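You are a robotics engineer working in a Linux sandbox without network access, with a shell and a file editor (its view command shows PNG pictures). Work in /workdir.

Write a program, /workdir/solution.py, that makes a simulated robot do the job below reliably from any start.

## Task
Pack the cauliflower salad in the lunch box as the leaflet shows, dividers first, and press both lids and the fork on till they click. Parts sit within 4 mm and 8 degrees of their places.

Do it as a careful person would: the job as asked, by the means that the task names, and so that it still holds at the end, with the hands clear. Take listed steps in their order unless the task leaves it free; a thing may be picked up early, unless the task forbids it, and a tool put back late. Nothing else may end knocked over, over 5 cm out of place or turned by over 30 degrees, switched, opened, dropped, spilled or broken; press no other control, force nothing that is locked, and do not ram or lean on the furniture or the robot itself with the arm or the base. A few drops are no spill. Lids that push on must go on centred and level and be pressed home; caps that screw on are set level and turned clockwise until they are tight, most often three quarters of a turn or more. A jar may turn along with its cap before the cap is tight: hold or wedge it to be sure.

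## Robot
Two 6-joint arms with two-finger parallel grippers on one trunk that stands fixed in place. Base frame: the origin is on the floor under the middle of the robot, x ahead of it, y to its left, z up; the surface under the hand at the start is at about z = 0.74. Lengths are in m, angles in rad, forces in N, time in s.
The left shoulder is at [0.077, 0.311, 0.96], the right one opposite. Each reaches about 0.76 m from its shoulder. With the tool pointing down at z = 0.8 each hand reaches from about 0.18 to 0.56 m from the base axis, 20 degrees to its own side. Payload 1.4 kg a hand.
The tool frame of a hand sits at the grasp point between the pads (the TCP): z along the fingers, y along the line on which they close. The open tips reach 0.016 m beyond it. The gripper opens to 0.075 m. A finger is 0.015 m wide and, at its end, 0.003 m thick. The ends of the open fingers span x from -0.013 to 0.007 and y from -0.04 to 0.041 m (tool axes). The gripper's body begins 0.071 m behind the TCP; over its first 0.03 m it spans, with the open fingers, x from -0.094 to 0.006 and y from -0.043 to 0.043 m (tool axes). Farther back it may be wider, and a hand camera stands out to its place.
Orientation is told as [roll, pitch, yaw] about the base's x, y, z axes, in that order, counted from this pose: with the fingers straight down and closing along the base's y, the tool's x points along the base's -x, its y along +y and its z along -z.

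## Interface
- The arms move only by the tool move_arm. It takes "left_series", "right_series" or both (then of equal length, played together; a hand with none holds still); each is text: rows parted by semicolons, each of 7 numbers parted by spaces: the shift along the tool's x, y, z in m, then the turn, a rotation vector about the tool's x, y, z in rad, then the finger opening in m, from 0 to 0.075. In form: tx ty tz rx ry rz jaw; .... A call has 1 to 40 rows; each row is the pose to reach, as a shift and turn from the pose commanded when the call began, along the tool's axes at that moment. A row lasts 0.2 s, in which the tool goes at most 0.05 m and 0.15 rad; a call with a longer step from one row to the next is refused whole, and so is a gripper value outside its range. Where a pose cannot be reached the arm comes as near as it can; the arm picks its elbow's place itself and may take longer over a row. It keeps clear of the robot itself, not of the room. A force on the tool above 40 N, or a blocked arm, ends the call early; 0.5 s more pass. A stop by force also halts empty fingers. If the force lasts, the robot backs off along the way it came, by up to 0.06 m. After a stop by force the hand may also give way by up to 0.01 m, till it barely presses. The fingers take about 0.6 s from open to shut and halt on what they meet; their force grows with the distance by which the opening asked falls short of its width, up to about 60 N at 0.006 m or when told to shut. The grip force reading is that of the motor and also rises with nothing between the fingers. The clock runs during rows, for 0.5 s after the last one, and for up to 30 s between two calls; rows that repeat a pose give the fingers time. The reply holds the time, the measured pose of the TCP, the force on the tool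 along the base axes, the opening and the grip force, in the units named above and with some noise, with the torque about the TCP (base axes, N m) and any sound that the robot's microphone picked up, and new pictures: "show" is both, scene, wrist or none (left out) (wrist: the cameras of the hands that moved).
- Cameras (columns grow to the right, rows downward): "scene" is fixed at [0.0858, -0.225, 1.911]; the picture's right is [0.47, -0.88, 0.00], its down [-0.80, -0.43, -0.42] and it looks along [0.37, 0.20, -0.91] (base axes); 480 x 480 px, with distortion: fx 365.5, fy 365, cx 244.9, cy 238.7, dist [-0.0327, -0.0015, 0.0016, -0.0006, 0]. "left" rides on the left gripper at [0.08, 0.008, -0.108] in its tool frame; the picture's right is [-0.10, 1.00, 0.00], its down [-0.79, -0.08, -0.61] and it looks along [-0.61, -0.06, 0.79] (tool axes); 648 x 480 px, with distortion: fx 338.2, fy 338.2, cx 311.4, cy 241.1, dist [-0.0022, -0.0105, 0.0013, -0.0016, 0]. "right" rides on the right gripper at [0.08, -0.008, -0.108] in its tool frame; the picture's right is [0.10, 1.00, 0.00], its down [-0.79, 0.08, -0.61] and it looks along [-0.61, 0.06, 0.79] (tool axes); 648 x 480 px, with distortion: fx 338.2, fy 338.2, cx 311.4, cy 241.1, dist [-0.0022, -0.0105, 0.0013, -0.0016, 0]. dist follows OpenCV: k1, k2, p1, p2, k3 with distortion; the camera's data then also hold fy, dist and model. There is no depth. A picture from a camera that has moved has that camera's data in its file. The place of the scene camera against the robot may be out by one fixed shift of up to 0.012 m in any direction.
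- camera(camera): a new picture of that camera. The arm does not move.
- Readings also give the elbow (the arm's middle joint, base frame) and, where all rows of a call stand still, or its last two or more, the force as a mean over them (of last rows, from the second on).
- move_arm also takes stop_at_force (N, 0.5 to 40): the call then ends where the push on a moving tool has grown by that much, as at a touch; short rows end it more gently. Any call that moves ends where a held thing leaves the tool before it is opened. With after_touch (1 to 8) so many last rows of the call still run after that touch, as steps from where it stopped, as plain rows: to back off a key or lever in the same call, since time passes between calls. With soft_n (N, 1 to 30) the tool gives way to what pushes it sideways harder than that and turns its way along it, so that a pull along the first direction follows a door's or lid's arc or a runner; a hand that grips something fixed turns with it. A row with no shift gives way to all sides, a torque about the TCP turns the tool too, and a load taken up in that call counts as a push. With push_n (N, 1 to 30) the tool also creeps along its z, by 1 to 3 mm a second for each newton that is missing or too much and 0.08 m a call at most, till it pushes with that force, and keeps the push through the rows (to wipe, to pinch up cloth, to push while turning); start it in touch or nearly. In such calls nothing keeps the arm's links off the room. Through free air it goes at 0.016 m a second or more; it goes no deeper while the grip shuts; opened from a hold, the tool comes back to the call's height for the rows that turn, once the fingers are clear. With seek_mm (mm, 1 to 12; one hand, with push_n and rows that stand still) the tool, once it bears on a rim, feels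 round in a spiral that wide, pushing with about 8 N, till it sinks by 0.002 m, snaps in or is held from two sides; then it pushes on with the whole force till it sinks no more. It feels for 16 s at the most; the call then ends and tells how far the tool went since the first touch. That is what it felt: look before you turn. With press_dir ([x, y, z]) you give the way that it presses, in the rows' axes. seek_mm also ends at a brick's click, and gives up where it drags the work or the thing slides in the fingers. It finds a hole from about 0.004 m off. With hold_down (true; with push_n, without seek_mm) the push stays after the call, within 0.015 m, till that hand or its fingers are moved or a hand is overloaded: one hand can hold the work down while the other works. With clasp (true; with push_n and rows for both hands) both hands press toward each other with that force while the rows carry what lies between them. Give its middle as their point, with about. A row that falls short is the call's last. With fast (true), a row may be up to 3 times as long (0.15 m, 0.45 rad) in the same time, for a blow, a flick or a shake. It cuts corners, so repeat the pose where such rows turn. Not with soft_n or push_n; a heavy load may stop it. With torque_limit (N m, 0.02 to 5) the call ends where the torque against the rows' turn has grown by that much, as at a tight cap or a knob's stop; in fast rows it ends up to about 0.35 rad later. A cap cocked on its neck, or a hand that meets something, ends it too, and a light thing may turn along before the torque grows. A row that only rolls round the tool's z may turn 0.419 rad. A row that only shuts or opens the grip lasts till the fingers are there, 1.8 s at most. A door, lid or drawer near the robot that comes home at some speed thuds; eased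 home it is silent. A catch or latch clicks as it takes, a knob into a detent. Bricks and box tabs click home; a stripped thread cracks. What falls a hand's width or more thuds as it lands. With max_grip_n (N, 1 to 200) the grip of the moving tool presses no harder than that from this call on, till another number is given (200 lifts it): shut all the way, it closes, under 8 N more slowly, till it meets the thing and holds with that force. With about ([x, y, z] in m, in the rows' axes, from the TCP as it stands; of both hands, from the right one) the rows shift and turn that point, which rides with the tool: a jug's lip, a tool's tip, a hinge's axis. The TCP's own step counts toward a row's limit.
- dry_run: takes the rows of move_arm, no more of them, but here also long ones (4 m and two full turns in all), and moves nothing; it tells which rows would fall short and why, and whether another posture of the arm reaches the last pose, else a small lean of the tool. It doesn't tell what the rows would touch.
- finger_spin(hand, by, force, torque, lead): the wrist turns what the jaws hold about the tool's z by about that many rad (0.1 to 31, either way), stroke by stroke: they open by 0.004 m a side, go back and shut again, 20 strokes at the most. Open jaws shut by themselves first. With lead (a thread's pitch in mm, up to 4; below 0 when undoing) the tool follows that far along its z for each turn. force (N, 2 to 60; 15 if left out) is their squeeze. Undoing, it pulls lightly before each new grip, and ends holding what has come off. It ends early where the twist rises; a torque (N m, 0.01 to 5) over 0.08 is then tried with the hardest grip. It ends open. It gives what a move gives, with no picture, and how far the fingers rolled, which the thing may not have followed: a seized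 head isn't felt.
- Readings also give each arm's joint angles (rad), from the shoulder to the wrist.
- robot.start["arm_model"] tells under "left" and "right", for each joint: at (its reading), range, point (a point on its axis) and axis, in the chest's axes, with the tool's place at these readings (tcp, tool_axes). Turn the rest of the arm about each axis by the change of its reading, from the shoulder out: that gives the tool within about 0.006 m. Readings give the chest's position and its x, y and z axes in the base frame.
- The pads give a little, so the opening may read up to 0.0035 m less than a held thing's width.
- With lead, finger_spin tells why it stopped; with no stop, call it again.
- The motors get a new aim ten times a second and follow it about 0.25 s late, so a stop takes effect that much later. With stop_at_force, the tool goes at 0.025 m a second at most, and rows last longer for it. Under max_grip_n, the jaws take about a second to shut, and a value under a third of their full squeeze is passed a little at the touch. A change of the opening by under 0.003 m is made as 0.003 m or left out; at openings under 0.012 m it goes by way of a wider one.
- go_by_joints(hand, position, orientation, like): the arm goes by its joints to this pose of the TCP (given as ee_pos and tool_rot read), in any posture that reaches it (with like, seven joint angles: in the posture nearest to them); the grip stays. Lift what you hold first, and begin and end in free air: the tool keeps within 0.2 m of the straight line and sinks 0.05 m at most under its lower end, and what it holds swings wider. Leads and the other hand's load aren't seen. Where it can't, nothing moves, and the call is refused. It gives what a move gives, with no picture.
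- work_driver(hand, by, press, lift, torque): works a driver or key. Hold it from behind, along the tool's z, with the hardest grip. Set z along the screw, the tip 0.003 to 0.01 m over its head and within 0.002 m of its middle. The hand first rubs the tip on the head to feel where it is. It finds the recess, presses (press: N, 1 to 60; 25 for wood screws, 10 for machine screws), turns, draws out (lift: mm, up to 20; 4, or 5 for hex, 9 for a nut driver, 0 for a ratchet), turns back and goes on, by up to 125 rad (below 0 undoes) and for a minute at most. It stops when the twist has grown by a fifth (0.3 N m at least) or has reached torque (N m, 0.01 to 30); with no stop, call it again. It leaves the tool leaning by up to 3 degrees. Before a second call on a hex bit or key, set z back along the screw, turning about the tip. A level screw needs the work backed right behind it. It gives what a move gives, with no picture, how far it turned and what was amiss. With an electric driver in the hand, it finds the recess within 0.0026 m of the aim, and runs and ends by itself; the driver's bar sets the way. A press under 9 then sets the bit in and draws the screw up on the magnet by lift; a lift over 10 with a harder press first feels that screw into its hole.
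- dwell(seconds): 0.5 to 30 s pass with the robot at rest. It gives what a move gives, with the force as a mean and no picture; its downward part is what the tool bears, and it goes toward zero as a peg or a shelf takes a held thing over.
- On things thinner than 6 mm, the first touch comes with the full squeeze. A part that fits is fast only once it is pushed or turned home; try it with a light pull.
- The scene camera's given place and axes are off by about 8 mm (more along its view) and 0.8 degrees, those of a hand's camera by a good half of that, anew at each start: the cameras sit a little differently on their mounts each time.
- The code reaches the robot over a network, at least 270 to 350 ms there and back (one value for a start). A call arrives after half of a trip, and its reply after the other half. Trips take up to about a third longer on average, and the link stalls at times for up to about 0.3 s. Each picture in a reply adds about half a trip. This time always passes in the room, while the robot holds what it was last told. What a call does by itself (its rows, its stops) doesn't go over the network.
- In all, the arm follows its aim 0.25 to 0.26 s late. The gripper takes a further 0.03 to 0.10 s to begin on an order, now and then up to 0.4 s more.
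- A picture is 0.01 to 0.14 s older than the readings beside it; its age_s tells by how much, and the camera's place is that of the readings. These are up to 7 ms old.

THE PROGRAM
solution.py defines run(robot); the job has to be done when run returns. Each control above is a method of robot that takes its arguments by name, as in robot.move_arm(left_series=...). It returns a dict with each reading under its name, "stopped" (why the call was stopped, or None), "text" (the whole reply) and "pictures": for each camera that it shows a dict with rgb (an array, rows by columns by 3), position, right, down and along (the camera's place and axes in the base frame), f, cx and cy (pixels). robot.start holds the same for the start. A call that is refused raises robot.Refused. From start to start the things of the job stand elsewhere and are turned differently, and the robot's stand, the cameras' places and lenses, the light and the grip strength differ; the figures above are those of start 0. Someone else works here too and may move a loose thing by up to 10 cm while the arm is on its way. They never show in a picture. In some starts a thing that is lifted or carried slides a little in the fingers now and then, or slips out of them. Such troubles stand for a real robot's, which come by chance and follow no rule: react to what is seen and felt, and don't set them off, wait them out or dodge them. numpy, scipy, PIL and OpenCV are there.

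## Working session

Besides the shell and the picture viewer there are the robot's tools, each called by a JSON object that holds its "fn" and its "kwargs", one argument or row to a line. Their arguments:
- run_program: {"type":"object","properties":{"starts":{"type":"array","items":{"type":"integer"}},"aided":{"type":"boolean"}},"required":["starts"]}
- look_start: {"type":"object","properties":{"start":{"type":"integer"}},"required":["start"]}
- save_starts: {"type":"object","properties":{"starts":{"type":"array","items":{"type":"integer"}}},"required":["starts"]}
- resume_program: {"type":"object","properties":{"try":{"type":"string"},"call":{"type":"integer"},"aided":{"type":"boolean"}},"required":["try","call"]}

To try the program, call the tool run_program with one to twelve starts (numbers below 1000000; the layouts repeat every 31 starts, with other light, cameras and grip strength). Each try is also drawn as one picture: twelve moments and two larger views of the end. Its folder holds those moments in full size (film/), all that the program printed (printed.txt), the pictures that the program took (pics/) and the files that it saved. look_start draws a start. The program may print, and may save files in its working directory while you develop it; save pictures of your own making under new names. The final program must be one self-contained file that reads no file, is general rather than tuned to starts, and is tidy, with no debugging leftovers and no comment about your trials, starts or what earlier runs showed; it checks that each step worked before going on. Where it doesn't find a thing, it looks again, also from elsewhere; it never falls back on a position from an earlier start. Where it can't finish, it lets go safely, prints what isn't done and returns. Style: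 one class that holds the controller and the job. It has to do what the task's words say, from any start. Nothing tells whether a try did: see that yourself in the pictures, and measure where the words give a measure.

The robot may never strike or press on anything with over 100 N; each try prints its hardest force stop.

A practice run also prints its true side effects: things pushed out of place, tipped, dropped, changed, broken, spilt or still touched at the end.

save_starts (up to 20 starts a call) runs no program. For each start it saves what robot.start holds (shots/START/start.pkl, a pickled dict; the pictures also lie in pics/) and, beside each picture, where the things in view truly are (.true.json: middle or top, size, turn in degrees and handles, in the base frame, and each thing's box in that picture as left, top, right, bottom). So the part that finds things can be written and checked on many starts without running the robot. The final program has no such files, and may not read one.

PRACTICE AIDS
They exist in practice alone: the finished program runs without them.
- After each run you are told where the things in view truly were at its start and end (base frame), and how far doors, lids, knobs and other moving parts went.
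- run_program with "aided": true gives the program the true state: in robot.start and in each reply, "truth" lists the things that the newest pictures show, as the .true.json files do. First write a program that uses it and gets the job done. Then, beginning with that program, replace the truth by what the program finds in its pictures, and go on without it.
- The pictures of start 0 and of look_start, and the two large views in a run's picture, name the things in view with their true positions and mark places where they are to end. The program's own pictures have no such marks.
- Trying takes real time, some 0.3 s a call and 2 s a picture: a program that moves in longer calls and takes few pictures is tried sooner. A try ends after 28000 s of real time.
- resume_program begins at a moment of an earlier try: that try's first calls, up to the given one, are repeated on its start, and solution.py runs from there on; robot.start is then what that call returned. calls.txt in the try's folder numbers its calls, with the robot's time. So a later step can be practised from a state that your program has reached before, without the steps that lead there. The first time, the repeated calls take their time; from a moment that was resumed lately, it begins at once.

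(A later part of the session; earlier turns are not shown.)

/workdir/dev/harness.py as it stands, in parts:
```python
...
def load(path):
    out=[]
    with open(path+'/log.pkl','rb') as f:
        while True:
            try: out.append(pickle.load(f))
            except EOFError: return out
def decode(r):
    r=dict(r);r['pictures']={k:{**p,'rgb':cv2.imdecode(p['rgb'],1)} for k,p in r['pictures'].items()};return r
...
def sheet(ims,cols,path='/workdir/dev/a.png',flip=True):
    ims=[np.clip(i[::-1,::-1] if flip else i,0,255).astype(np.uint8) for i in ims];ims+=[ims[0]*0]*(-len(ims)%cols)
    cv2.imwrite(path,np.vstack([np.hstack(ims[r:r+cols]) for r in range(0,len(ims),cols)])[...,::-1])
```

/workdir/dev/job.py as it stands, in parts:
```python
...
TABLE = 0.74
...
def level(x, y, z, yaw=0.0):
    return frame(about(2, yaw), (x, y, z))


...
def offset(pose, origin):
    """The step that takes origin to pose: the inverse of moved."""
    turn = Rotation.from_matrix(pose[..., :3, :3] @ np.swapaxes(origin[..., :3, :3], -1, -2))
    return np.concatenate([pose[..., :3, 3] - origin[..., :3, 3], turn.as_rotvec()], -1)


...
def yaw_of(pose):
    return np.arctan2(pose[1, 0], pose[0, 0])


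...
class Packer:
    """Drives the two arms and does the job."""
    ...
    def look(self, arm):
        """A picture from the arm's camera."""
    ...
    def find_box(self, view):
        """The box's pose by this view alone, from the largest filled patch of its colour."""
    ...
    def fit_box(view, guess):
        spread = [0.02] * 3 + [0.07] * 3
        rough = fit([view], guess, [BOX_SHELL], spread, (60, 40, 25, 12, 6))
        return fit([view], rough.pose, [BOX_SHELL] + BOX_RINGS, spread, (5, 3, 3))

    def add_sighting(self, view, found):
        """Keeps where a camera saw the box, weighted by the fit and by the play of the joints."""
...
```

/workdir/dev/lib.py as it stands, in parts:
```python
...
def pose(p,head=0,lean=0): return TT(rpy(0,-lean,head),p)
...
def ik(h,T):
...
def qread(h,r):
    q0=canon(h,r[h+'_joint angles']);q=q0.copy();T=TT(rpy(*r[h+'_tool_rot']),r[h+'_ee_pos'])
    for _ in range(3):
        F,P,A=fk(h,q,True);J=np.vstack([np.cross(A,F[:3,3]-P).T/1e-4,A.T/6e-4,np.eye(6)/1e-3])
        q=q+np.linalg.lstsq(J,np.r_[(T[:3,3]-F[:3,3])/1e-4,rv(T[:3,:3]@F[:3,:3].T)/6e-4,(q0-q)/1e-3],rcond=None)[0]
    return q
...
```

```bash
cd /workdir; cat > dev/s5.py <<'E'
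import sys
from job import *
from harness import *
R=sys.argv[1];S=pickle.load(open(R+'/state.pkl','rb'));L=load(R)
for n,side,k,goal,q,aim,lag,err in S['moves'][-28:]:
    print(n,side[0],k,'dq',((q-goal)*1e3).round(1),'lead',((aim-q)*1e3).round(0),'err',(err[:3]*1e3).round(1))
E_=np.array([(m[4]-m[3])*1e3 for m in S['moves'] if m[2]>3]);print(E_.mean(0),E_.std(0))
sheet([cv2.resize(decode(L[n][2])['pictures'][s]['rgb'],None,fx=.42,fy=.42,interpolation=cv2.INTER_AREA) for n,t,s,q,m in S['shots']],7)
E
OMP_NUM_THREADS=1 python dev/s5.py runs/009_start1
```

```text
85 l 7 dq [ 1.2 -3.6  6.2 -5.9  2.2 -4.2] lead [  8.  40. -40. -11. -20. -12.] err [-0.4  0.8  0.3]
87 l 7 dq [ 3.3  1.6  7.5  4.1 -2.1  8.4] lead [  5. -31.   9.  20.  24.  10.] err [-3.1 -1.2 -2.5]
89 l 8 dq [ 5.5  2.  -5.   6.3  1.8  5.5] lead [-14. -33.  14. -17.  22. -18.] err [-1.1  2.   0.6]
91 l 7 dq [ -2.9 -13.2   9.9  -4.    1.5   0.8] lead [-11. -21.   4. -13.  20. -18.] err [-1.5 -0.5  1.3]
93 l 12 dq [ -6.7  -4.3 -12.5  14.1   6.   -4.5] lead [ 11. -16.  17. -27. -26.  15.] err [ 0.3 -1.5  4.1]
95 l 7 dq [ -2.3  24.3 -12.5  -8.9   3.2  -1.2] lead [ -9.  16. -27. -18.  17. -17.] err [ 4.  -2.9 -2.1]
97 l 16 dq [-1.5  0.1  3.3 -7.  -8.2  0.8] lead [ 13.  16. -30.  27. -18.  14.] err [ 1.7 -0.8 -0.8]
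98 r 18 dq [ 0.2 -0.6 -4.1 13.3 -1.1  4.1] lead [ 10.  19. -18. -35. -16. -18.] err [-1.  -0.8 -0.2]
100 r 7 dq [ -9.5 -17.9   8.    2.8   4.2  -6.3] lead [ -7. -14.  11.  22.  15. -12.] err [-1.8 -3.6  2.1]
102 r 11 dq [  1.9 -13.7  14.3 -12.   -1.1   2.2] lead [ -9.  33. -32.  34.  16. -14.] err [-0.3  0.8  2.3]
104 r 8 dq [-1.6 14.8 -4.4 12.6  0.4  3.2] lead [ 12. -30.  16.  21. -16.  13.] err [-2.5 -0.9 -3. ]
106 r 9 dq [  3.   10.8 -17.1  -1.2  -1.2   1.5] lead [  9.  22. -15.  22. -14.  11.] err [2.5 4.  0.1]
108 r 6 dq [-4.   2.5  1.1 -9.5  6.6 -9.6] lead [ -5. -32.  15. -25. -20.  21.] err [ 1.7  0.2 -1.1]
109 r 1 dq [-2.4  1.2 -2.2 -0.1 -4.5  1.9] lead [ 11. -34. -13.  22. -16.  19.] err [ 1.5 -1.   0.1]
110 r 1 dq [-1.4  0.6 -0.1 -0.1  1.9 -5.5] lead [ 13. -34.  15.  22.  14.  -8.] err [ 0.1 -0.5 -0.2]
111 r 3 dq [ 4.  -4.7  4.  -3.6 -2.8  5. ] lead [ -9. -29.  11. -22.  17. -13.] err [-0.7  1.   0.8]
112 r 1 dq [ 2.4 -3.8  3.6 -3.6  0.3  0.7] lead [-12.  26. -17.  26.  16. -14.] err [-0.6  0.8  0.5]
113 r 1 dq [ 2.  -3.4  3.4 -3.6  0.3  0.4] lead [-14.  29. -21.  31.  16. -14.] err [-0.5  0.7  0.4]
114 r 1 dq [-3.1  6.  -2.6 10.1  1.9 -3.8] lead [-10.  24. -19.  22.  15. -10.] err [-1.2 -2.  -1.7]
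115 r 1 dq [ 2.8  5.5 -2.7  4.4  1.3  0.5] lead [ 10. -35.  13. -26. -17.  18.] err [-1.2  0.8 -1.4]
116 r 1 dq [-3.7  3.8 -2.1  0.3 -1.3  2.2] lead [ -7. -39.  16. -26. -16.  17.] err [ 1.2 -1.1 -0.8]
117 r 3 dq [ 2.4 -6.2 -0.8 -0.8  0.  -1.6] lead [ -9. -33.  17. -26.  16. -14.] err [0.2 1.1 2.4]
118 r 1 dq [-4.   3.5  1.  -0.7  4.5  0.5] lead [-5. 21. 16. 22. 12. 18.] err [ 0.  -0.8 -1.5]
119 r 1 dq [-2.   1.9 -1.7  3.2  3.8  7. ] lead [ 12. -35. -18.  20. -20.  11.] err [-0.4 -0.  -0.3]
120 r 1 dq [-1.4 -3.2  3.  -0.7 -1.5 -4.7] lead [ 13. -31.  13. -25. -18.  -9.] err [-0.1 -1.1  0.3]
121 r 1 dq [ 0.3 -2.   3.6 -1.6  3.5 -1.4] lead [ 13.  23. -21.  22.  13.  19.] err [-0.9  0.2 -0.2]
122 r 1 dq [ 2.1  2.4 -3.3 -0.8 -1.1  2.3] lead [ 11.  20. -18.  22. -17.  17.] err [0.6 1.1 0.1]
123 r 16 dq [ 4.2 11.6 -2.7 -3.1 -4.1  0.7] lead [ -9.   9. -15.  25.  17. -10.] err [ 1.4 -0.7 -1.8]
[-0.0474  0.025  -0.0279 -0.1434  0.0617 -0.0585] [ 3.1574  8.5846 10.0734  7.1545  3.7561  4.3411]
```

View /workdir/dev/a.png

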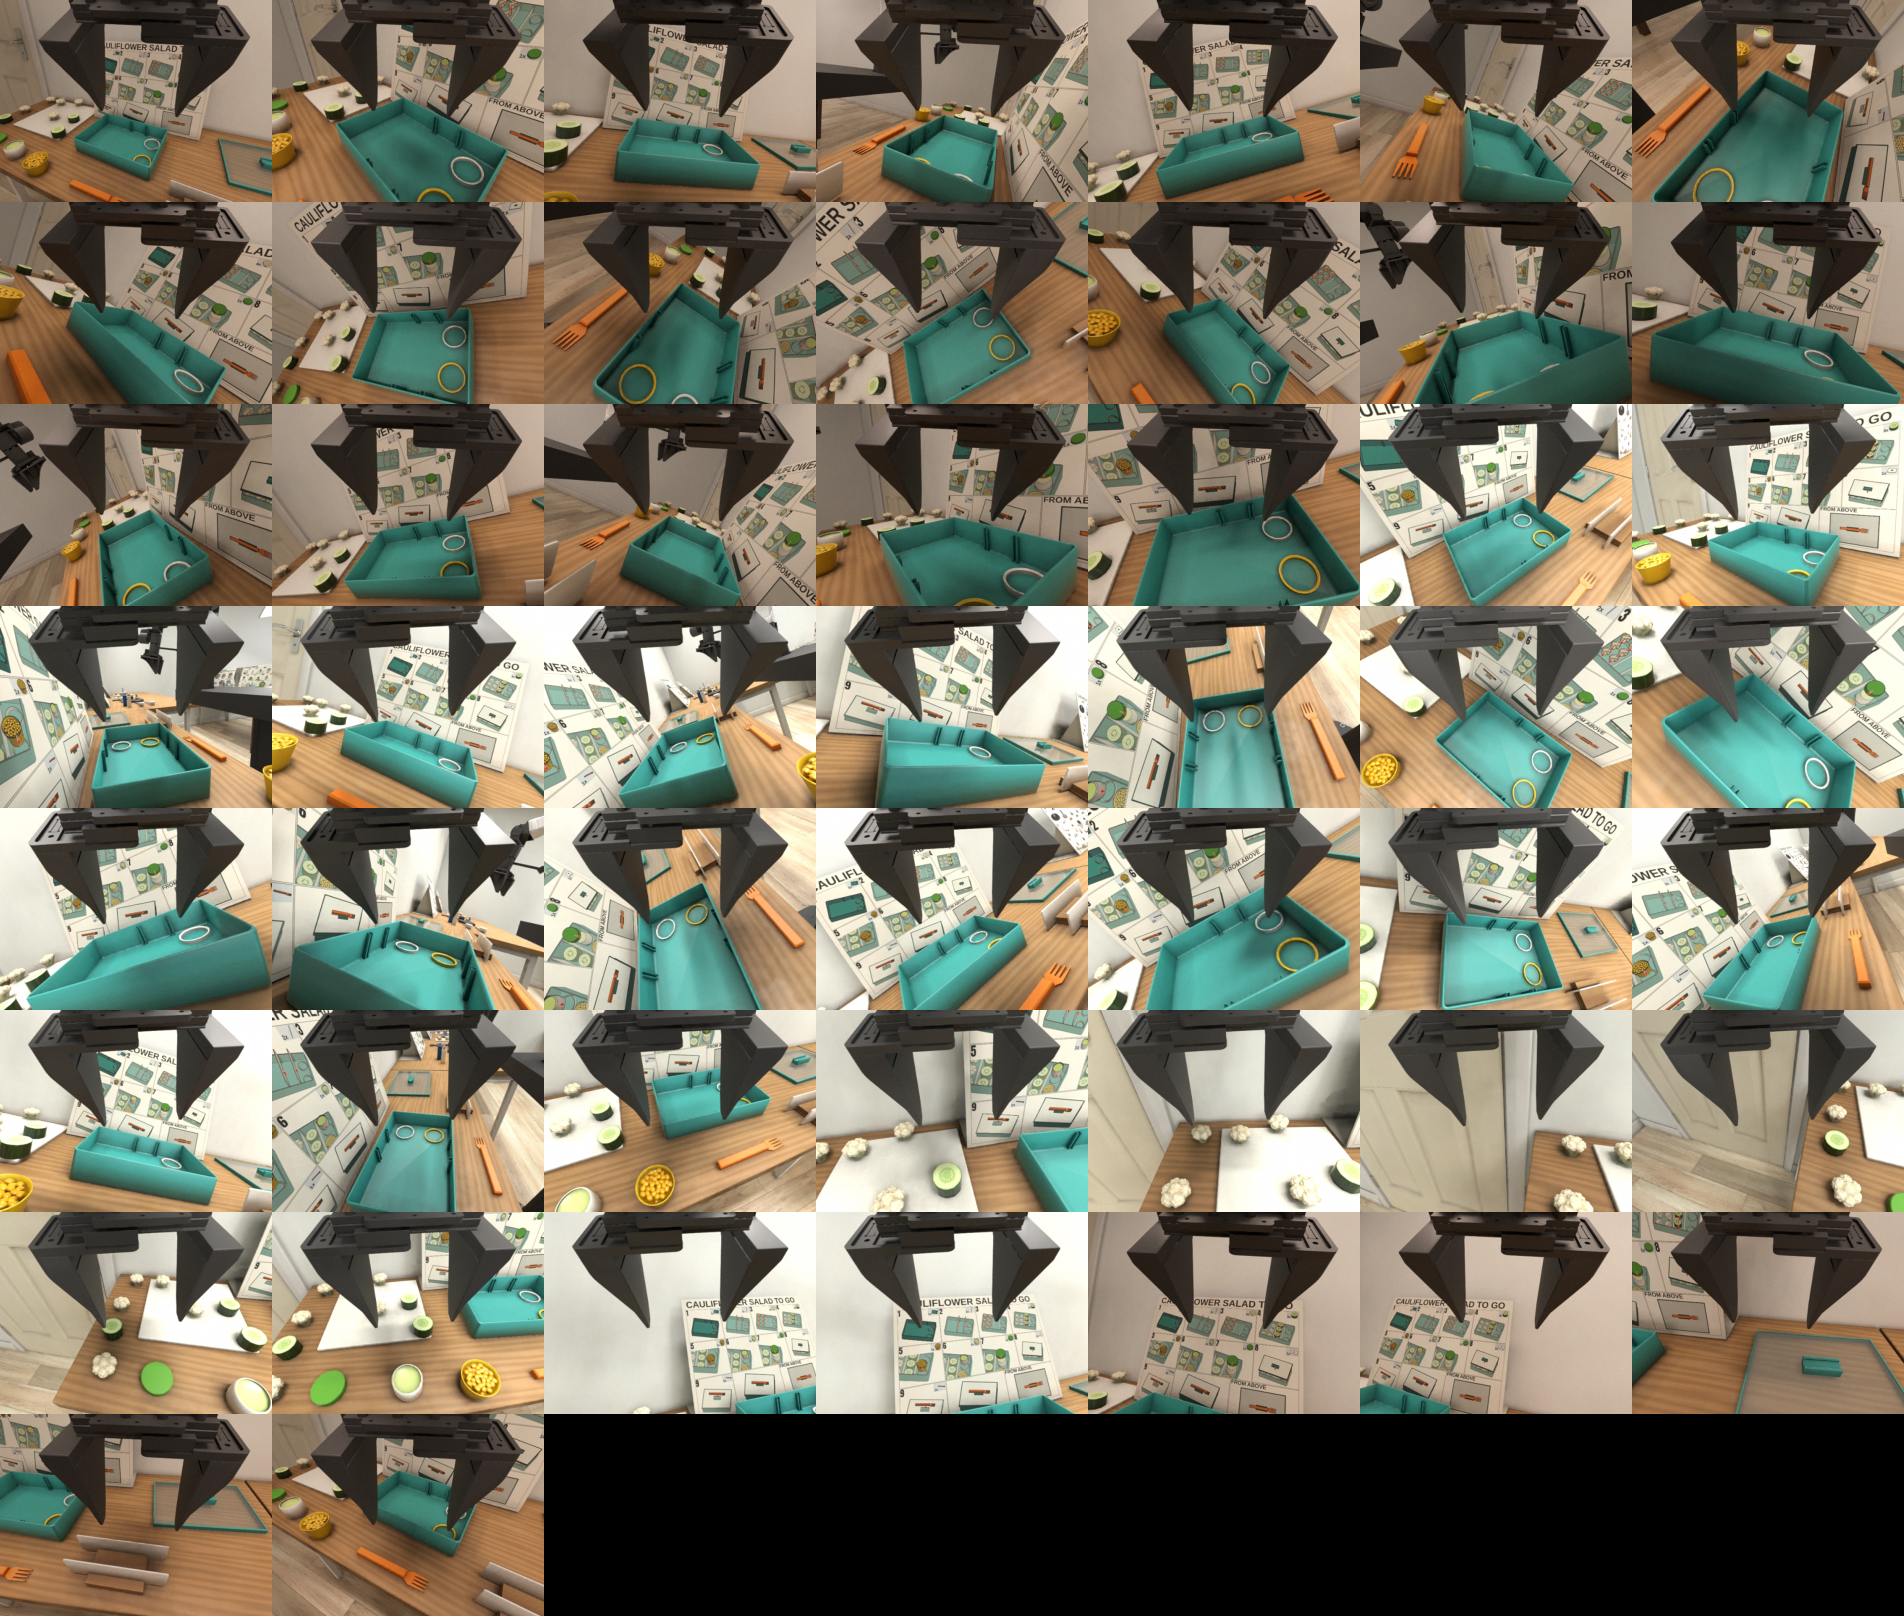

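```bash
cd /workdir; sed -n 1,40p runs/007_start9/solution.py; cat > dev/s6.py <<'E'
from lib import *
L=pickle.load(open('/workdir/runs/007_start9/log.pkl','rb'))
from collections import Counter
print(Counter(l[0] for l in L))
p=None
for l in L[:75]:
    h=l[1];c=ik(h,l[2]);q=qread(h,l[3])
    if p is not None: print(l[0],((c-p[0])*1e3).round(0),((q-p[1])*1e3).round(1),((c-q)*1e3).round(0))
    p=c,q
E
python dev/s6.py
```

```text
import sys;sys.path.insert(0,'/workdir/dev')
from lib import *
def run(robot):
    x=X(robot); rng=np.random.default_rng(1)
    x.go('right',pose([.28,-.42,1.0],-.3,.2),show=None)
    h='left';T=pose([.50,.27,.88],-.1,.35);x.go(h,T,show=None,tag='f0');q=ik(h,T);q0=q.copy()
    s=np.array([1,1,-1,-1,1,1.])
    for d,n in((.003,25),(-.003,35),(.008,14),(-.008,14),(.02,6),(-.02,6),(.04,3),(-.04,3)):
        for k in range(n):
            q=q+d*s;series(x,h,[q],'ramp')
    band=np.array([.014,.032,.024,.028,.022,.02])
    for mode in range(4):
        for k in range(10):
            q=q0+rng.normal(0,.01,6)
            if mode==0: qs=[q+band*s*a*(-1)**i for i,a in enumerate(np.linspace(2,.4,12))]
            if mode==1: qs=[q+band*s*a*(-1)**(i//2) for i,a in enumerate(np.linspace(1.6,.4,24))]
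            if mode==2: qs=[q+band*s*a*(-1)**i for i,a in enumerate(np.linspace(1.5,.5,24))]
            if mode==3: qs=[q-s*a for a in [.04,.06,.06,.06,.05,.04,.03,.02,.01]]
            series(x,h,qs+[q],'d%d'%mode,fast=True)
    x.save()
Counter({'ramp': 106, 'd0': 10, 'd1': 10, 'd2': 10, 'd3': 10, '': 1, 'f0': 1})
f0 [ 425.  638. -291. -500.  -49.  219.] [ 421.2  598.  -250.4 -498.7  -26.6  212.3] [  2.  23. -27. -19.  -6.  -9.]
ramp [ 3.  3. -3. -3.  3.  3.] [ 3.6  5.  -7.3 -0.5 -1.  -1.5] [  2.  21. -23. -21.  -2.  -5.]
ramp [ 3.  3. -3. -3.  3.  3.] [ 1.   0.5 -1.2 -7.5  1.4 -0.8] [  4.  24. -24. -17.  -1.  -1.]
ramp [ 3.  3. -3. -3.  3.  3.] [ 0.8  5.1 -7.1 -0.5  0.7  0.3] [  6.  22. -20. -19.   1.   2.]
ramp [ 3.  3. -3. -3.  3.  3.] [ 0.7  1.7 -3.9  0.3 -0.1  0.5] [  8.  23. -19. -22.   5.   4.]
ramp [ 3.  3. -3. -3.  3.  3.] [ 4.6  8.7 -9.  -0.8 -0.3  1.1] [  6.  17. -13. -25.   8.   6.]
ramp [ 3.  3. -3. -3.  3.  3.] [ 0.4  0.1 -1.3 -0.7  1.3  0.3] [  9.  20. -15. -27.  10.   9.]
ramp [ 3.  3. -3. -3.  3.  3.] [  3.1   1.2  -1.4 -10.3  -0.4  -0.1] [  9.  22. -17. -20.  13.  12.]
ramp [ 3.  3. -3. -3.  3.  3.] [ 7.1  0.7 -1.  -2.1 -0.6  2. ] [  5.  24. -19. -21.  17.  13.]
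ramp [ 3.  3. -3. -3.  3.  3.] [-0.   2.4  0.1 -5.2  3.4  4.7] [  8.  25. -22. -18.  16.  11.]
ramp [ 3.  3. -3. -3.  3.  3.] [ 3.9  4.6 -2.7 -0.5  0.5  3.8] [  7.  23. -22. -21.  19.  10.]
ramp [ 3.  3. -3. -3.  3.  3.] [  0.7   4.7 -12.   -0.3   5.6  -1. ] [  9.  21. -13. -23.  16.  14.]
ramp [ 3.  3. -3. -3.  3.  3.] [ 5.3  1.5 -0.5 -4.6  0.1  7.5] [  7.  23. -16. -22.  19.  10.]
ramp [ 3.  3. -3. -3.  3.  3.] [ 2.3  0.2 -0.5 -1.8  3.8  2.5] [  7.  26. -18. -23.  18.  10.]
ramp [ 3.  3. -3. -3.  3.  3.] [ 3.   6.2 -1.7 -2.2  3.9 -0.7] [  7.  23. -19. -24.  17.  14.]
ramp [ 3.  3. -3. -3.  3.  3.] [ 2.7  4.8 -8.6 -0.1  0.5  2.9] [  8.  21. -14. -27.  20.  14.]
ramp [ 3.  3. -3. -3.  3.  3.] [ 3.3  1.2 -3.  -0.2  3.7  4.4] [  7.  23. -14. -29.  19.  13.]
ramp [ 3.  3. -3. -3.  3.  3.] [ 5.1  5.6 -4.9 -1.8  2.4  3.2] [  5.  20. -12. -31.  20.  12.]
ramp [ 3.  3. -3. -3.  3.  3.] [ 0.1  2.8 -0.6 -1.7  3.4  3.6] [  8.  20. -14. -32.  19.  12.]
ramp [ 3.  3. -3. -3.  3.  3.] [ 3.5 -0.  -1.  -9.8  2.5  0.8] [  8.  23. -16. -25.  20.  14.]
ramp [ 3.  3. -3. -3.  3.  3.] [ 4.9  0.1 -0.1 -4.1 -0.2  7.1] [  6.  26. -19. -24.  23.  10.]
ramp [ 3.  3. -3. -3.  3.  3.] [ 3.1  0.6 -0.2 -5.8  4.2  1.8] [  6.  29. -22. -21.  22.  11.]
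ramp [ 3.  3. -3. -3.  3.  3.] [ 0.9  9.1 -5.3 -1.3 10.8  1.3] [  8.  22. -20. -23.  14.  13.]
ramp [ 3.  3. -3. -3.  3.  3.] [ 4.3  0.7 -0.7 -4.4 -0.9  6.7] [  6.  25. -22. -22.  18.   9.]
ramp [ 3.  3. -3. -3.  3.  3.] [ 0.9  1.3 -3.5 -3.9  4.5  1. ] [  8.  26. -21. -21.  16.  11.]
ramp [ 3.  3. -3. -3.  3.  3.] [ 4.9  4.1 -2.  -1.2 -0.4  1.3] [  7.  25. -22. -23.  20.  13.]
ramp [-3. -3.  3.  3. -3. -3.] [ 0.  -0.  -0.6  0.1 -0.3  1. ] [  4.  22. -19. -20.  17.   9.]
ramp [-3. -3.  3.  3. -3. -3.] [-0.5  0.4 -0.7  0.6  0.3 -0.4] [  1.  19. -15. -17.  14.   6.]
ramp [-3. -3.  3.  3. -3. -3.] [-2.6  0.5 -1.5  1.   0.8 -0.6] [  1.  15. -11. -15.  10.   4.]
ramp [-3. -3.  3.  3. -3. -3.] [-1.6 -0.2 -0.7  0.4 -0.3 -1.1] [ -1.  13.  -7. -13.   7.   2.]
ramp [-3. -3.  3.  3. -3. -3.] [-1.6 -0.   0.7 -0.2 -0.1  0.3] [-2. 10. -5. -9.  4. -2.]
ramp [-3. -3.  3.  3. -3. -3.] [-0.3 -0.2 -0.1  0.3 -1.4 -0.2] [-5.  7. -1. -7.  3. -4.]
ramp [-3. -3.  3.  3. -3. -3.] [-0.8  0.  -0.   0.   0.2 -1.1] [-7.  4.  2. -4. -1. -6.]
ramp [-3. -3.  3.  3. -3. -3.] [-0.4 -0.2  0.6 -0.5 -1.5 -0.3] [-10.   1.   4.  -0.  -2.  -9.]
ramp [-3. -3.  3.  3. -3. -3.] [-3.4  0.2 -1.1  0.9  0.6 -2.2] [ -9.  -2.   8.   2.  -6. -10.]
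ramp [-3. -3.  3.  3. -3. -3.] [-3.8  0.8 -1.1  0.6 -0.9 -1.8] [ -8.  -6.  12.   4.  -8. -11.]
ramp [-3. -3.  3.  3. -3. -3.] [-0.7 -0.4  6.2  0.1 -1.5 -3.2] [-11.  -8.   9.   7.  -9. -11.]
ramp [-3. -3.  3.  3. -3. -3.] [-3.8 -1.1  0.7  0.   0.7 -2.5] [-10. -10.  11.  10. -13. -11.]
ramp [-3. -3.  3.  3. -3. -3.] [-5.6  0.   2.6 -0.1 -0.9 -0.8] [ -7. -13.  12.  13. -15. -13.]
ramp [-3. -3.  3.  3. -3. -3.] [-3.9 -0.2  5.6  0.1  1.  -4.6] [ -6. -16.   9.  16. -19. -12.]
ramp [-3. -3.  3.  3. -3. -3.] [-0.1  0.  -1.1  2.1 -3.  -6.1] [ -9. -19.  13.  17. -19.  -9.]
ramp [-3. -3.  3.  3. -3. -3.] [-2.3 -0.2  4.6  0.5 -4.2 -2. ] [-10. -22.  12.  19. -18. -10.]
ramp [-3. -3.  3.  3. -3. -3.] [-1.6 -0.9  5.  -1.2 -4.8  0.2] [-11. -24.  10.  24. -16. -13.]
ramp [-3. -3.  3.  3. -3. -3.] [-7.   0.9  2.3  1.4 -0.4 -3.4] [ -7. -28.  10.  25. -19. -13.]
ramp [-3. -3.  3.  3. -3. -3.] [-1.8 -1.3  2.   2.7 -2.2 -6.4] [ -9. -30.  11.  26. -20.  -9.]
ramp [-3. -3.  3.  3. -3. -3.] [-2.2 -0.6  0.3  4.8 -4.  -2. ] [ -9. -32.  14.  24. -18. -10.]
ramp [-3. -3.  3.  3. -3. -3.] [-3.8 -0.1  5.5  2.3 -0.8 -1.6] [ -9. -35.  12.  24. -21. -12.]
ramp [-3. -3.  3.  3. -3. -3.] [-2.5 -2.5  3.3 -0.9 -4.8 -1.1] [ -9. -36.  11.  28. -19. -14.]
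ramp [-3. -3.  3.  3. -3. -3.] [-2.5 -4.1  3.4 12.  -3.7 -5. ] [-10. -34.  11.  19. -18. -12.]
ramp [-3. -3.  3.  3. -3. -3.] [-4.1 -1.1 -0.1  4.4 -0.5 -5.5] [ -8. -36.  14.  18. -21.  -9.]
ramp [-3. -3.  3.  3. -3. -3.] [-2.4 -1.9  2.8 -0.1 -4.5 -2.2] [ -9. -37.  14.  21. -19. -10.]
ramp [-3. -3.  3.  3. -3. -3.] [-4.9 -5.5  0.6  2.2 -1.9 -0.5] [ -7. -35.  17.  22. -20. -12.]
ramp [-3. -3.  3.  3. -3. -3.] [-0.2 -1.9  5.3  4.3 -2.8 -4.3] [-10. -36.  14.  20. -20. -11.]
ramp [-3. -3.  3.  3. -3. -3.] [-3.  -2.3  0.4  2.5 -5.4 -1.2] [-10. -37.  17.  21. -18. -13.]
ramp [-3. -3.  3.  3. -3. -3.] [-5.8 -5.   8.5 -0.1 -0.1 -1.7] [ -7. -35.  11.  24. -21. -14.]
ramp [-3. -3.  3.  3. -3. -3.] [-1.  -2.2  1.5  0.3 -2.6 -4.9] [ -9. -36.  13.  27. -21. -12.]
ramp [-3. -3.  3.  3. -3. -3.] [-2.2 -2.3  3.4  9.2 -5.9 -2. ] [-10. -36.  13.  21. -18. -13.]
ramp [-3. -3.  3.  3. -3. -3.] [-4.4 -2.2  0.6  0.6 -1.2 -0.8] [ -8. -37.  15.  23. -20. -16.]
ramp [-3. -3.  3.  3. -3. -3.] [-2.  -1.9  0.7 -0.2 -3.4 -7. ] [ -9. -38.  17.  26. -20. -12.]
ramp [-3. -3.  3.  3. -3. -3.] [-2.2 -3.2  6.9  7.1 -5.8 -2. ] [-10. -38.  13.  22. -17. -13.]
ramp [-3. -3.  3.  3. -3. -3.] [-3.4 -7.   2.2  3.  -0.1  0.2] [-10. -34.  14.  22. -20. -16.]
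ramp [ 8.  8. -8. -8.  8.  8.] [ 0.6 -0.1  0.7 -0.9 -0.   0.4] [ -2. -26.   5.  15. -12.  -8.]
ramp [ 8.  8. -8. -8.  8.  8.] [ 3.6  0.4  1.6 -1.5  1.8 -0.1] [  2. -18.  -4.   9.  -6.  -0.]
ramp [ 8.  8. -8. -8.  8.  8.] [ 2.3 -0.3 -0.1 -0.5  1.3  0.7] [  8. -10. -12.   1.   1.   7.]
ramp [ 8.  8. -8. -8.  8.  8.] [ 7.7  0.9 -1.3  0.7  1.4  2. ] [  8.  -3. -19.  -8.   8.  13.]
ramp [ 8.  8. -8. -8.  8.  8.] [ 5.8  0.  -0.  -1.2  0.7  7.8] [ 10.   5. -27. -14.  15.  14.]
ramp [ 8.  8. -8. -8.  8.  8.] [ 13.5   0.4 -11.8  -1.4  -0.2   9.2] [  5.  13. -23. -21.  23.  12.]
ramp [ 8.  8. -8. -8.  8.  8.] [ 3.4 -0.  -8.7 -3.9 13.9  7.6] [  9.  21. -22. -25.  17.  13.]
ramp [ 8.  8. -8. -8.  8.  8.] [ 12.1   5.8 -11.9  -5.5   5.9   6.6] [  5.  23. -18. -28.  19.  14.]
ramp [ 8.  8. -8. -8.  8.  8.] [  2.1   2.8   0.4 -10.9  13.1   5.2] [ 11.  28. -27. -25.  14.  17.]
ramp [ 8.  8. -8. -8.  8.  8.] [ 10.7  10.6 -10.4  -9.    4.8  14.3] [  8.  26. -24. -24.  17.  11.]
ramp [ 8.  8. -8. -8.  8.  8.] [  7.2   9.  -13.3 -10.5   9.6   8.4] [  9.  24. -19. -21.  16.  10.]
ramp [ 8.  8. -8. -8.  8.  8.] [ 7.1  9.3 -7.6 -2.8  6.6  3.6] [ 10.  23. -19. -26.  17.  15.]
ramp [ 8.  8. -8. -8.  8.  8.] [  6.8   5.4  -7.  -11.4  11.8   5.7] [ 11.  26. -20. -23.  13.  17.]
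```

```bash
cd /workdir; cat > dev/s7.py <<'E'
from job import *
from harness import *
R=sys.argv[1];S=pickle.load(open(R+'/state.pkl','rb'));L=load(R)
class Fake:
    start=decode(L[0][2])
    def camera(s,camera): return decode(L[s.n][2])
p=Packer(Fake());bad=[]
for n,t,s,q,m in S['shots']:
    if t not in('first','cal'): break
    p.robot.n=n;a=p.left if s=='left' else p.right;a.q=q;v=p.look(a)
    if t=='first': f=p.find_box(v);p.box=level(*f.pose[:2,3],TABLE,yaw_of(f.pose));continue
    f=p.fit_box(v,p.box);again=f.share<.75 or f.seen<.4
    if again: f=p.find_box(v)
    if f is None: print(n,'none');bad.append(v.image);continue
    e=offset(f.pose,p.box);t0=time.time();p.add_sighting(v,f)
    print(n,s[0],again,round(f.share,2),round(f.seen,2),(e[:3]*1e3).round(1),np.degrees(e[3:]).round(2),'sd',(np.sqrt(np.diag(np.linalg.inv(f.information)))*1e3).round(1),p.sightings[-1].stay,np.abs(p.misfit).max().round(1),round(time.time()-t0,1))
E
OMP_NUM_THREADS=1 python dev/s7.py runs/009_start1
```

```text
5 r False 0.86 0.93 [-1.3 -1.   4.3] [-0.17 -1.53 -0.12] sd [0.2 0.1 0.1 1.2 1.8 1.1] 0 0.3 0.1
7 r False 0.82 1.0 [ 0.  -1.8  0.4] [-0.54  1.08 -0.4 ] sd [0.2 0.1 0.1 1.2 1.4 1.7] 0 0.7 0.1
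9 r False 0.83 0.97 [-2.6 -3.3 -1.2] [ 0.01 -0.87  0.01] sd [0.1 0.2 0.1 1.  1.7 0.8] 0 1.3 0.1
11 r False 0.83 1.0 [-0.5 -1.3 -2.1] [-0.15  0.23  0.  ] sd [0.2 0.1 0.1 0.9 1.2 2.1] 0 1.2 0.1
13 none
15 r False 0.87 0.61 [-0.9  1.2 -0.8] [-0.19 -0.52 -0.08] sd [0.1 0.1 0.1 1.4 2.3 0.8] 0 1.6 0.1
17 r False 0.83 0.9 [-0.8 -1.3  0. ] [0.08 0.17 0.23] sd [0.2 0.1 0.1 0.8 1.7 1. ] 0 1.7 0.1
19 r False 0.97 0.96 [ 1.2 -1.5 -0. ] [-0.71 -0.44 -0.27] sd [0.1 0.1 0.2 1.9 2.5 1. ] 0 2.1 0.1
21 r False 0.97 0.82 [ 0.1 -0.8  0.2] [-0.16  0.2  -0.19] sd [0.1 0.1 0.1 1.2 2.2 0.7] 0 2.5 0.0
24 r False 0.92 0.84 [ 1.4 -1.2 -0.6] [-0.01  0.1   0.01] sd [0.2 0.1 0.3 2.3 3.1 1.3] 0 2.3 0.1
26 r False 0.97 0.82 [-0.8  0.2 -0.3] [0.45 0.16 0.39] sd [0.1 0.1 0.1 1.8 2.  1.8] 0 2.4 0.1
28 r False 0.83 0.88 [ 0.  -0.2  0.4] [ 0.07 -0.19 -0.29] sd [0.1 0.1 0.  0.5 1.1 0.9] 0 2.5 0.1
30 r False 0.87 0.93 [-0.4  0.6  0. ] [-0.01  0.    0.23] sd [0.1 0.1 0.  0.8 0.7 1.6] 0 2.5 0.0
32 r False 0.92 0.93 [0.6 0.4 0.1] [-0.04 -0.04 -0.41] sd [0.1 0.2 0.1 1.  2.1 0.9] 0 2.7 0.1
34 r False 0.94 0.97 [-0.3 -0.2 -0.3] [0.04 0.34 0.26] sd [0.2 0.1 0.1 1.5 1.6 1.7] 0 2.9 0.1
36 r True 0.76 0.97 [ 0.7  1.4 -1. ] [  0.34  -0.13 179.79] sd [0.1 0.2 0.1 0.9 2.2 1. ] 1 2.9 0.2
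38 none
40 r True 0.94 0.72 [-2.  -2.  -0.1] [  -0.2     0.47 -179.64] sd [0.1 0.1 0.1 1.6 1.4 1. ] 2 3.0 0.3
43 l False 0.85 0.94 [ 21.1 -29.1   7.1] [-2.63 -1.1  -0.25] sd [0.2 0.1 0.2 1.7 2.5 1.3] 2 3.0 0.4
45 l False 0.77 1.0 [2.5 2.7 5.9] [-0.14 -0.17 -0.47] sd [0.3 0.2 0.2 1.4 1.5 2.6] 2 3.0 0.2
47 l False 0.83 0.99 [-0.7  5.  -0.5] [ 0.15 -0.59  0.08] sd [0.1 0.2 0.1 1.  2.2 0.8] 2 3.0 0.2
49 l False 0.86 1.0 [0.4 0.4 0.1] [ 0.07  0.7  -0.03] sd [0.2 0.1 0.1 0.9 1.4 1.6] 2 3.0 0.2
51 none
53 none
55 l False 0.89 0.62 [2.3 0.9 2.3] [-0.28  0.44  0.02] sd [0.1 0.2 0.2 3.2 3.2 1. ] 2 3.0 0.2
58 l False 0.99 0.84 [0.8 0.1 1.1] [-0.08  0.17  0.25] sd [0.1 0.1 0.1 2.5 2.9 1. ] 2 3.0 0.2
60 l False 0.9 0.7 [-0.6  1.5 -0.3] [ 0.04 -0.21  0.09] sd [0.1 0.1 0.1 1.7 2.2 1.3] 2 3.0 0.2
62 l False 0.79 0.96 [-0.8 -1.2 -0.8] [-0.1  -0.09 -0.02] sd [0.1 0.1 0.1 0.6 0.8 1.4] 2 3.1 0.2
64 l False 0.92 0.92 [0.6 0.2 0.1] [-0.11  0.36 -0.26] sd [0.1 0.1 0.1 0.7 1.4 0.8] 2 3.3 0.2
66 l False 0.92 0.65 [ 0.   1.1 -0.8] [-0.54  0.16 -0.48] sd [0.5 0.4 0.4 7.4 7.3 6.5] 2 3.3 0.2
68 l False 0.89 0.93 [-0.1  0.9 -0.5] [-0.02 -0.05 -0.08] sd [0.2 0.1 0.1 1.4 1.5 1.6] 2 3.3 0.2
70 l False 0.92 0.75 [ 1.5 -0.   0.3] [0.14 0.02 0.06] sd [0.1 0.1 0.1 1.6 1.6 1.7] 2 3.4 0.2
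72 l False 0.91 0.95 [ 2.6 -1.  -3.2] [-1.41  0.98 -1.13] sd [0.5 0.2 0.6 7.7 6.8 6.1] 2 3.5 0.2
74 l False 0.83 0.95 [-0.5 -0.7 -1.3] [ 0.05  0.38 -0.29] sd [0.6 0.2 0.3 2.9 2.5 6.1] 2 3.2 0.2
76 l False 0.84 0.99 [ 0.8 -0.4 -0.6] [ 0.04  0.01 -0.23] sd [0.2 0.1 0.1 1.  1.2 1.9] 2 3.3 0.2
78 l False 0.89 0.9 [-1.4 -3.3 -0.1] [ 0.35 -0.09 -0.01] sd [0.1 0.1 0.1 1.5 2.7 0.8] 2 5.1 0.2
```

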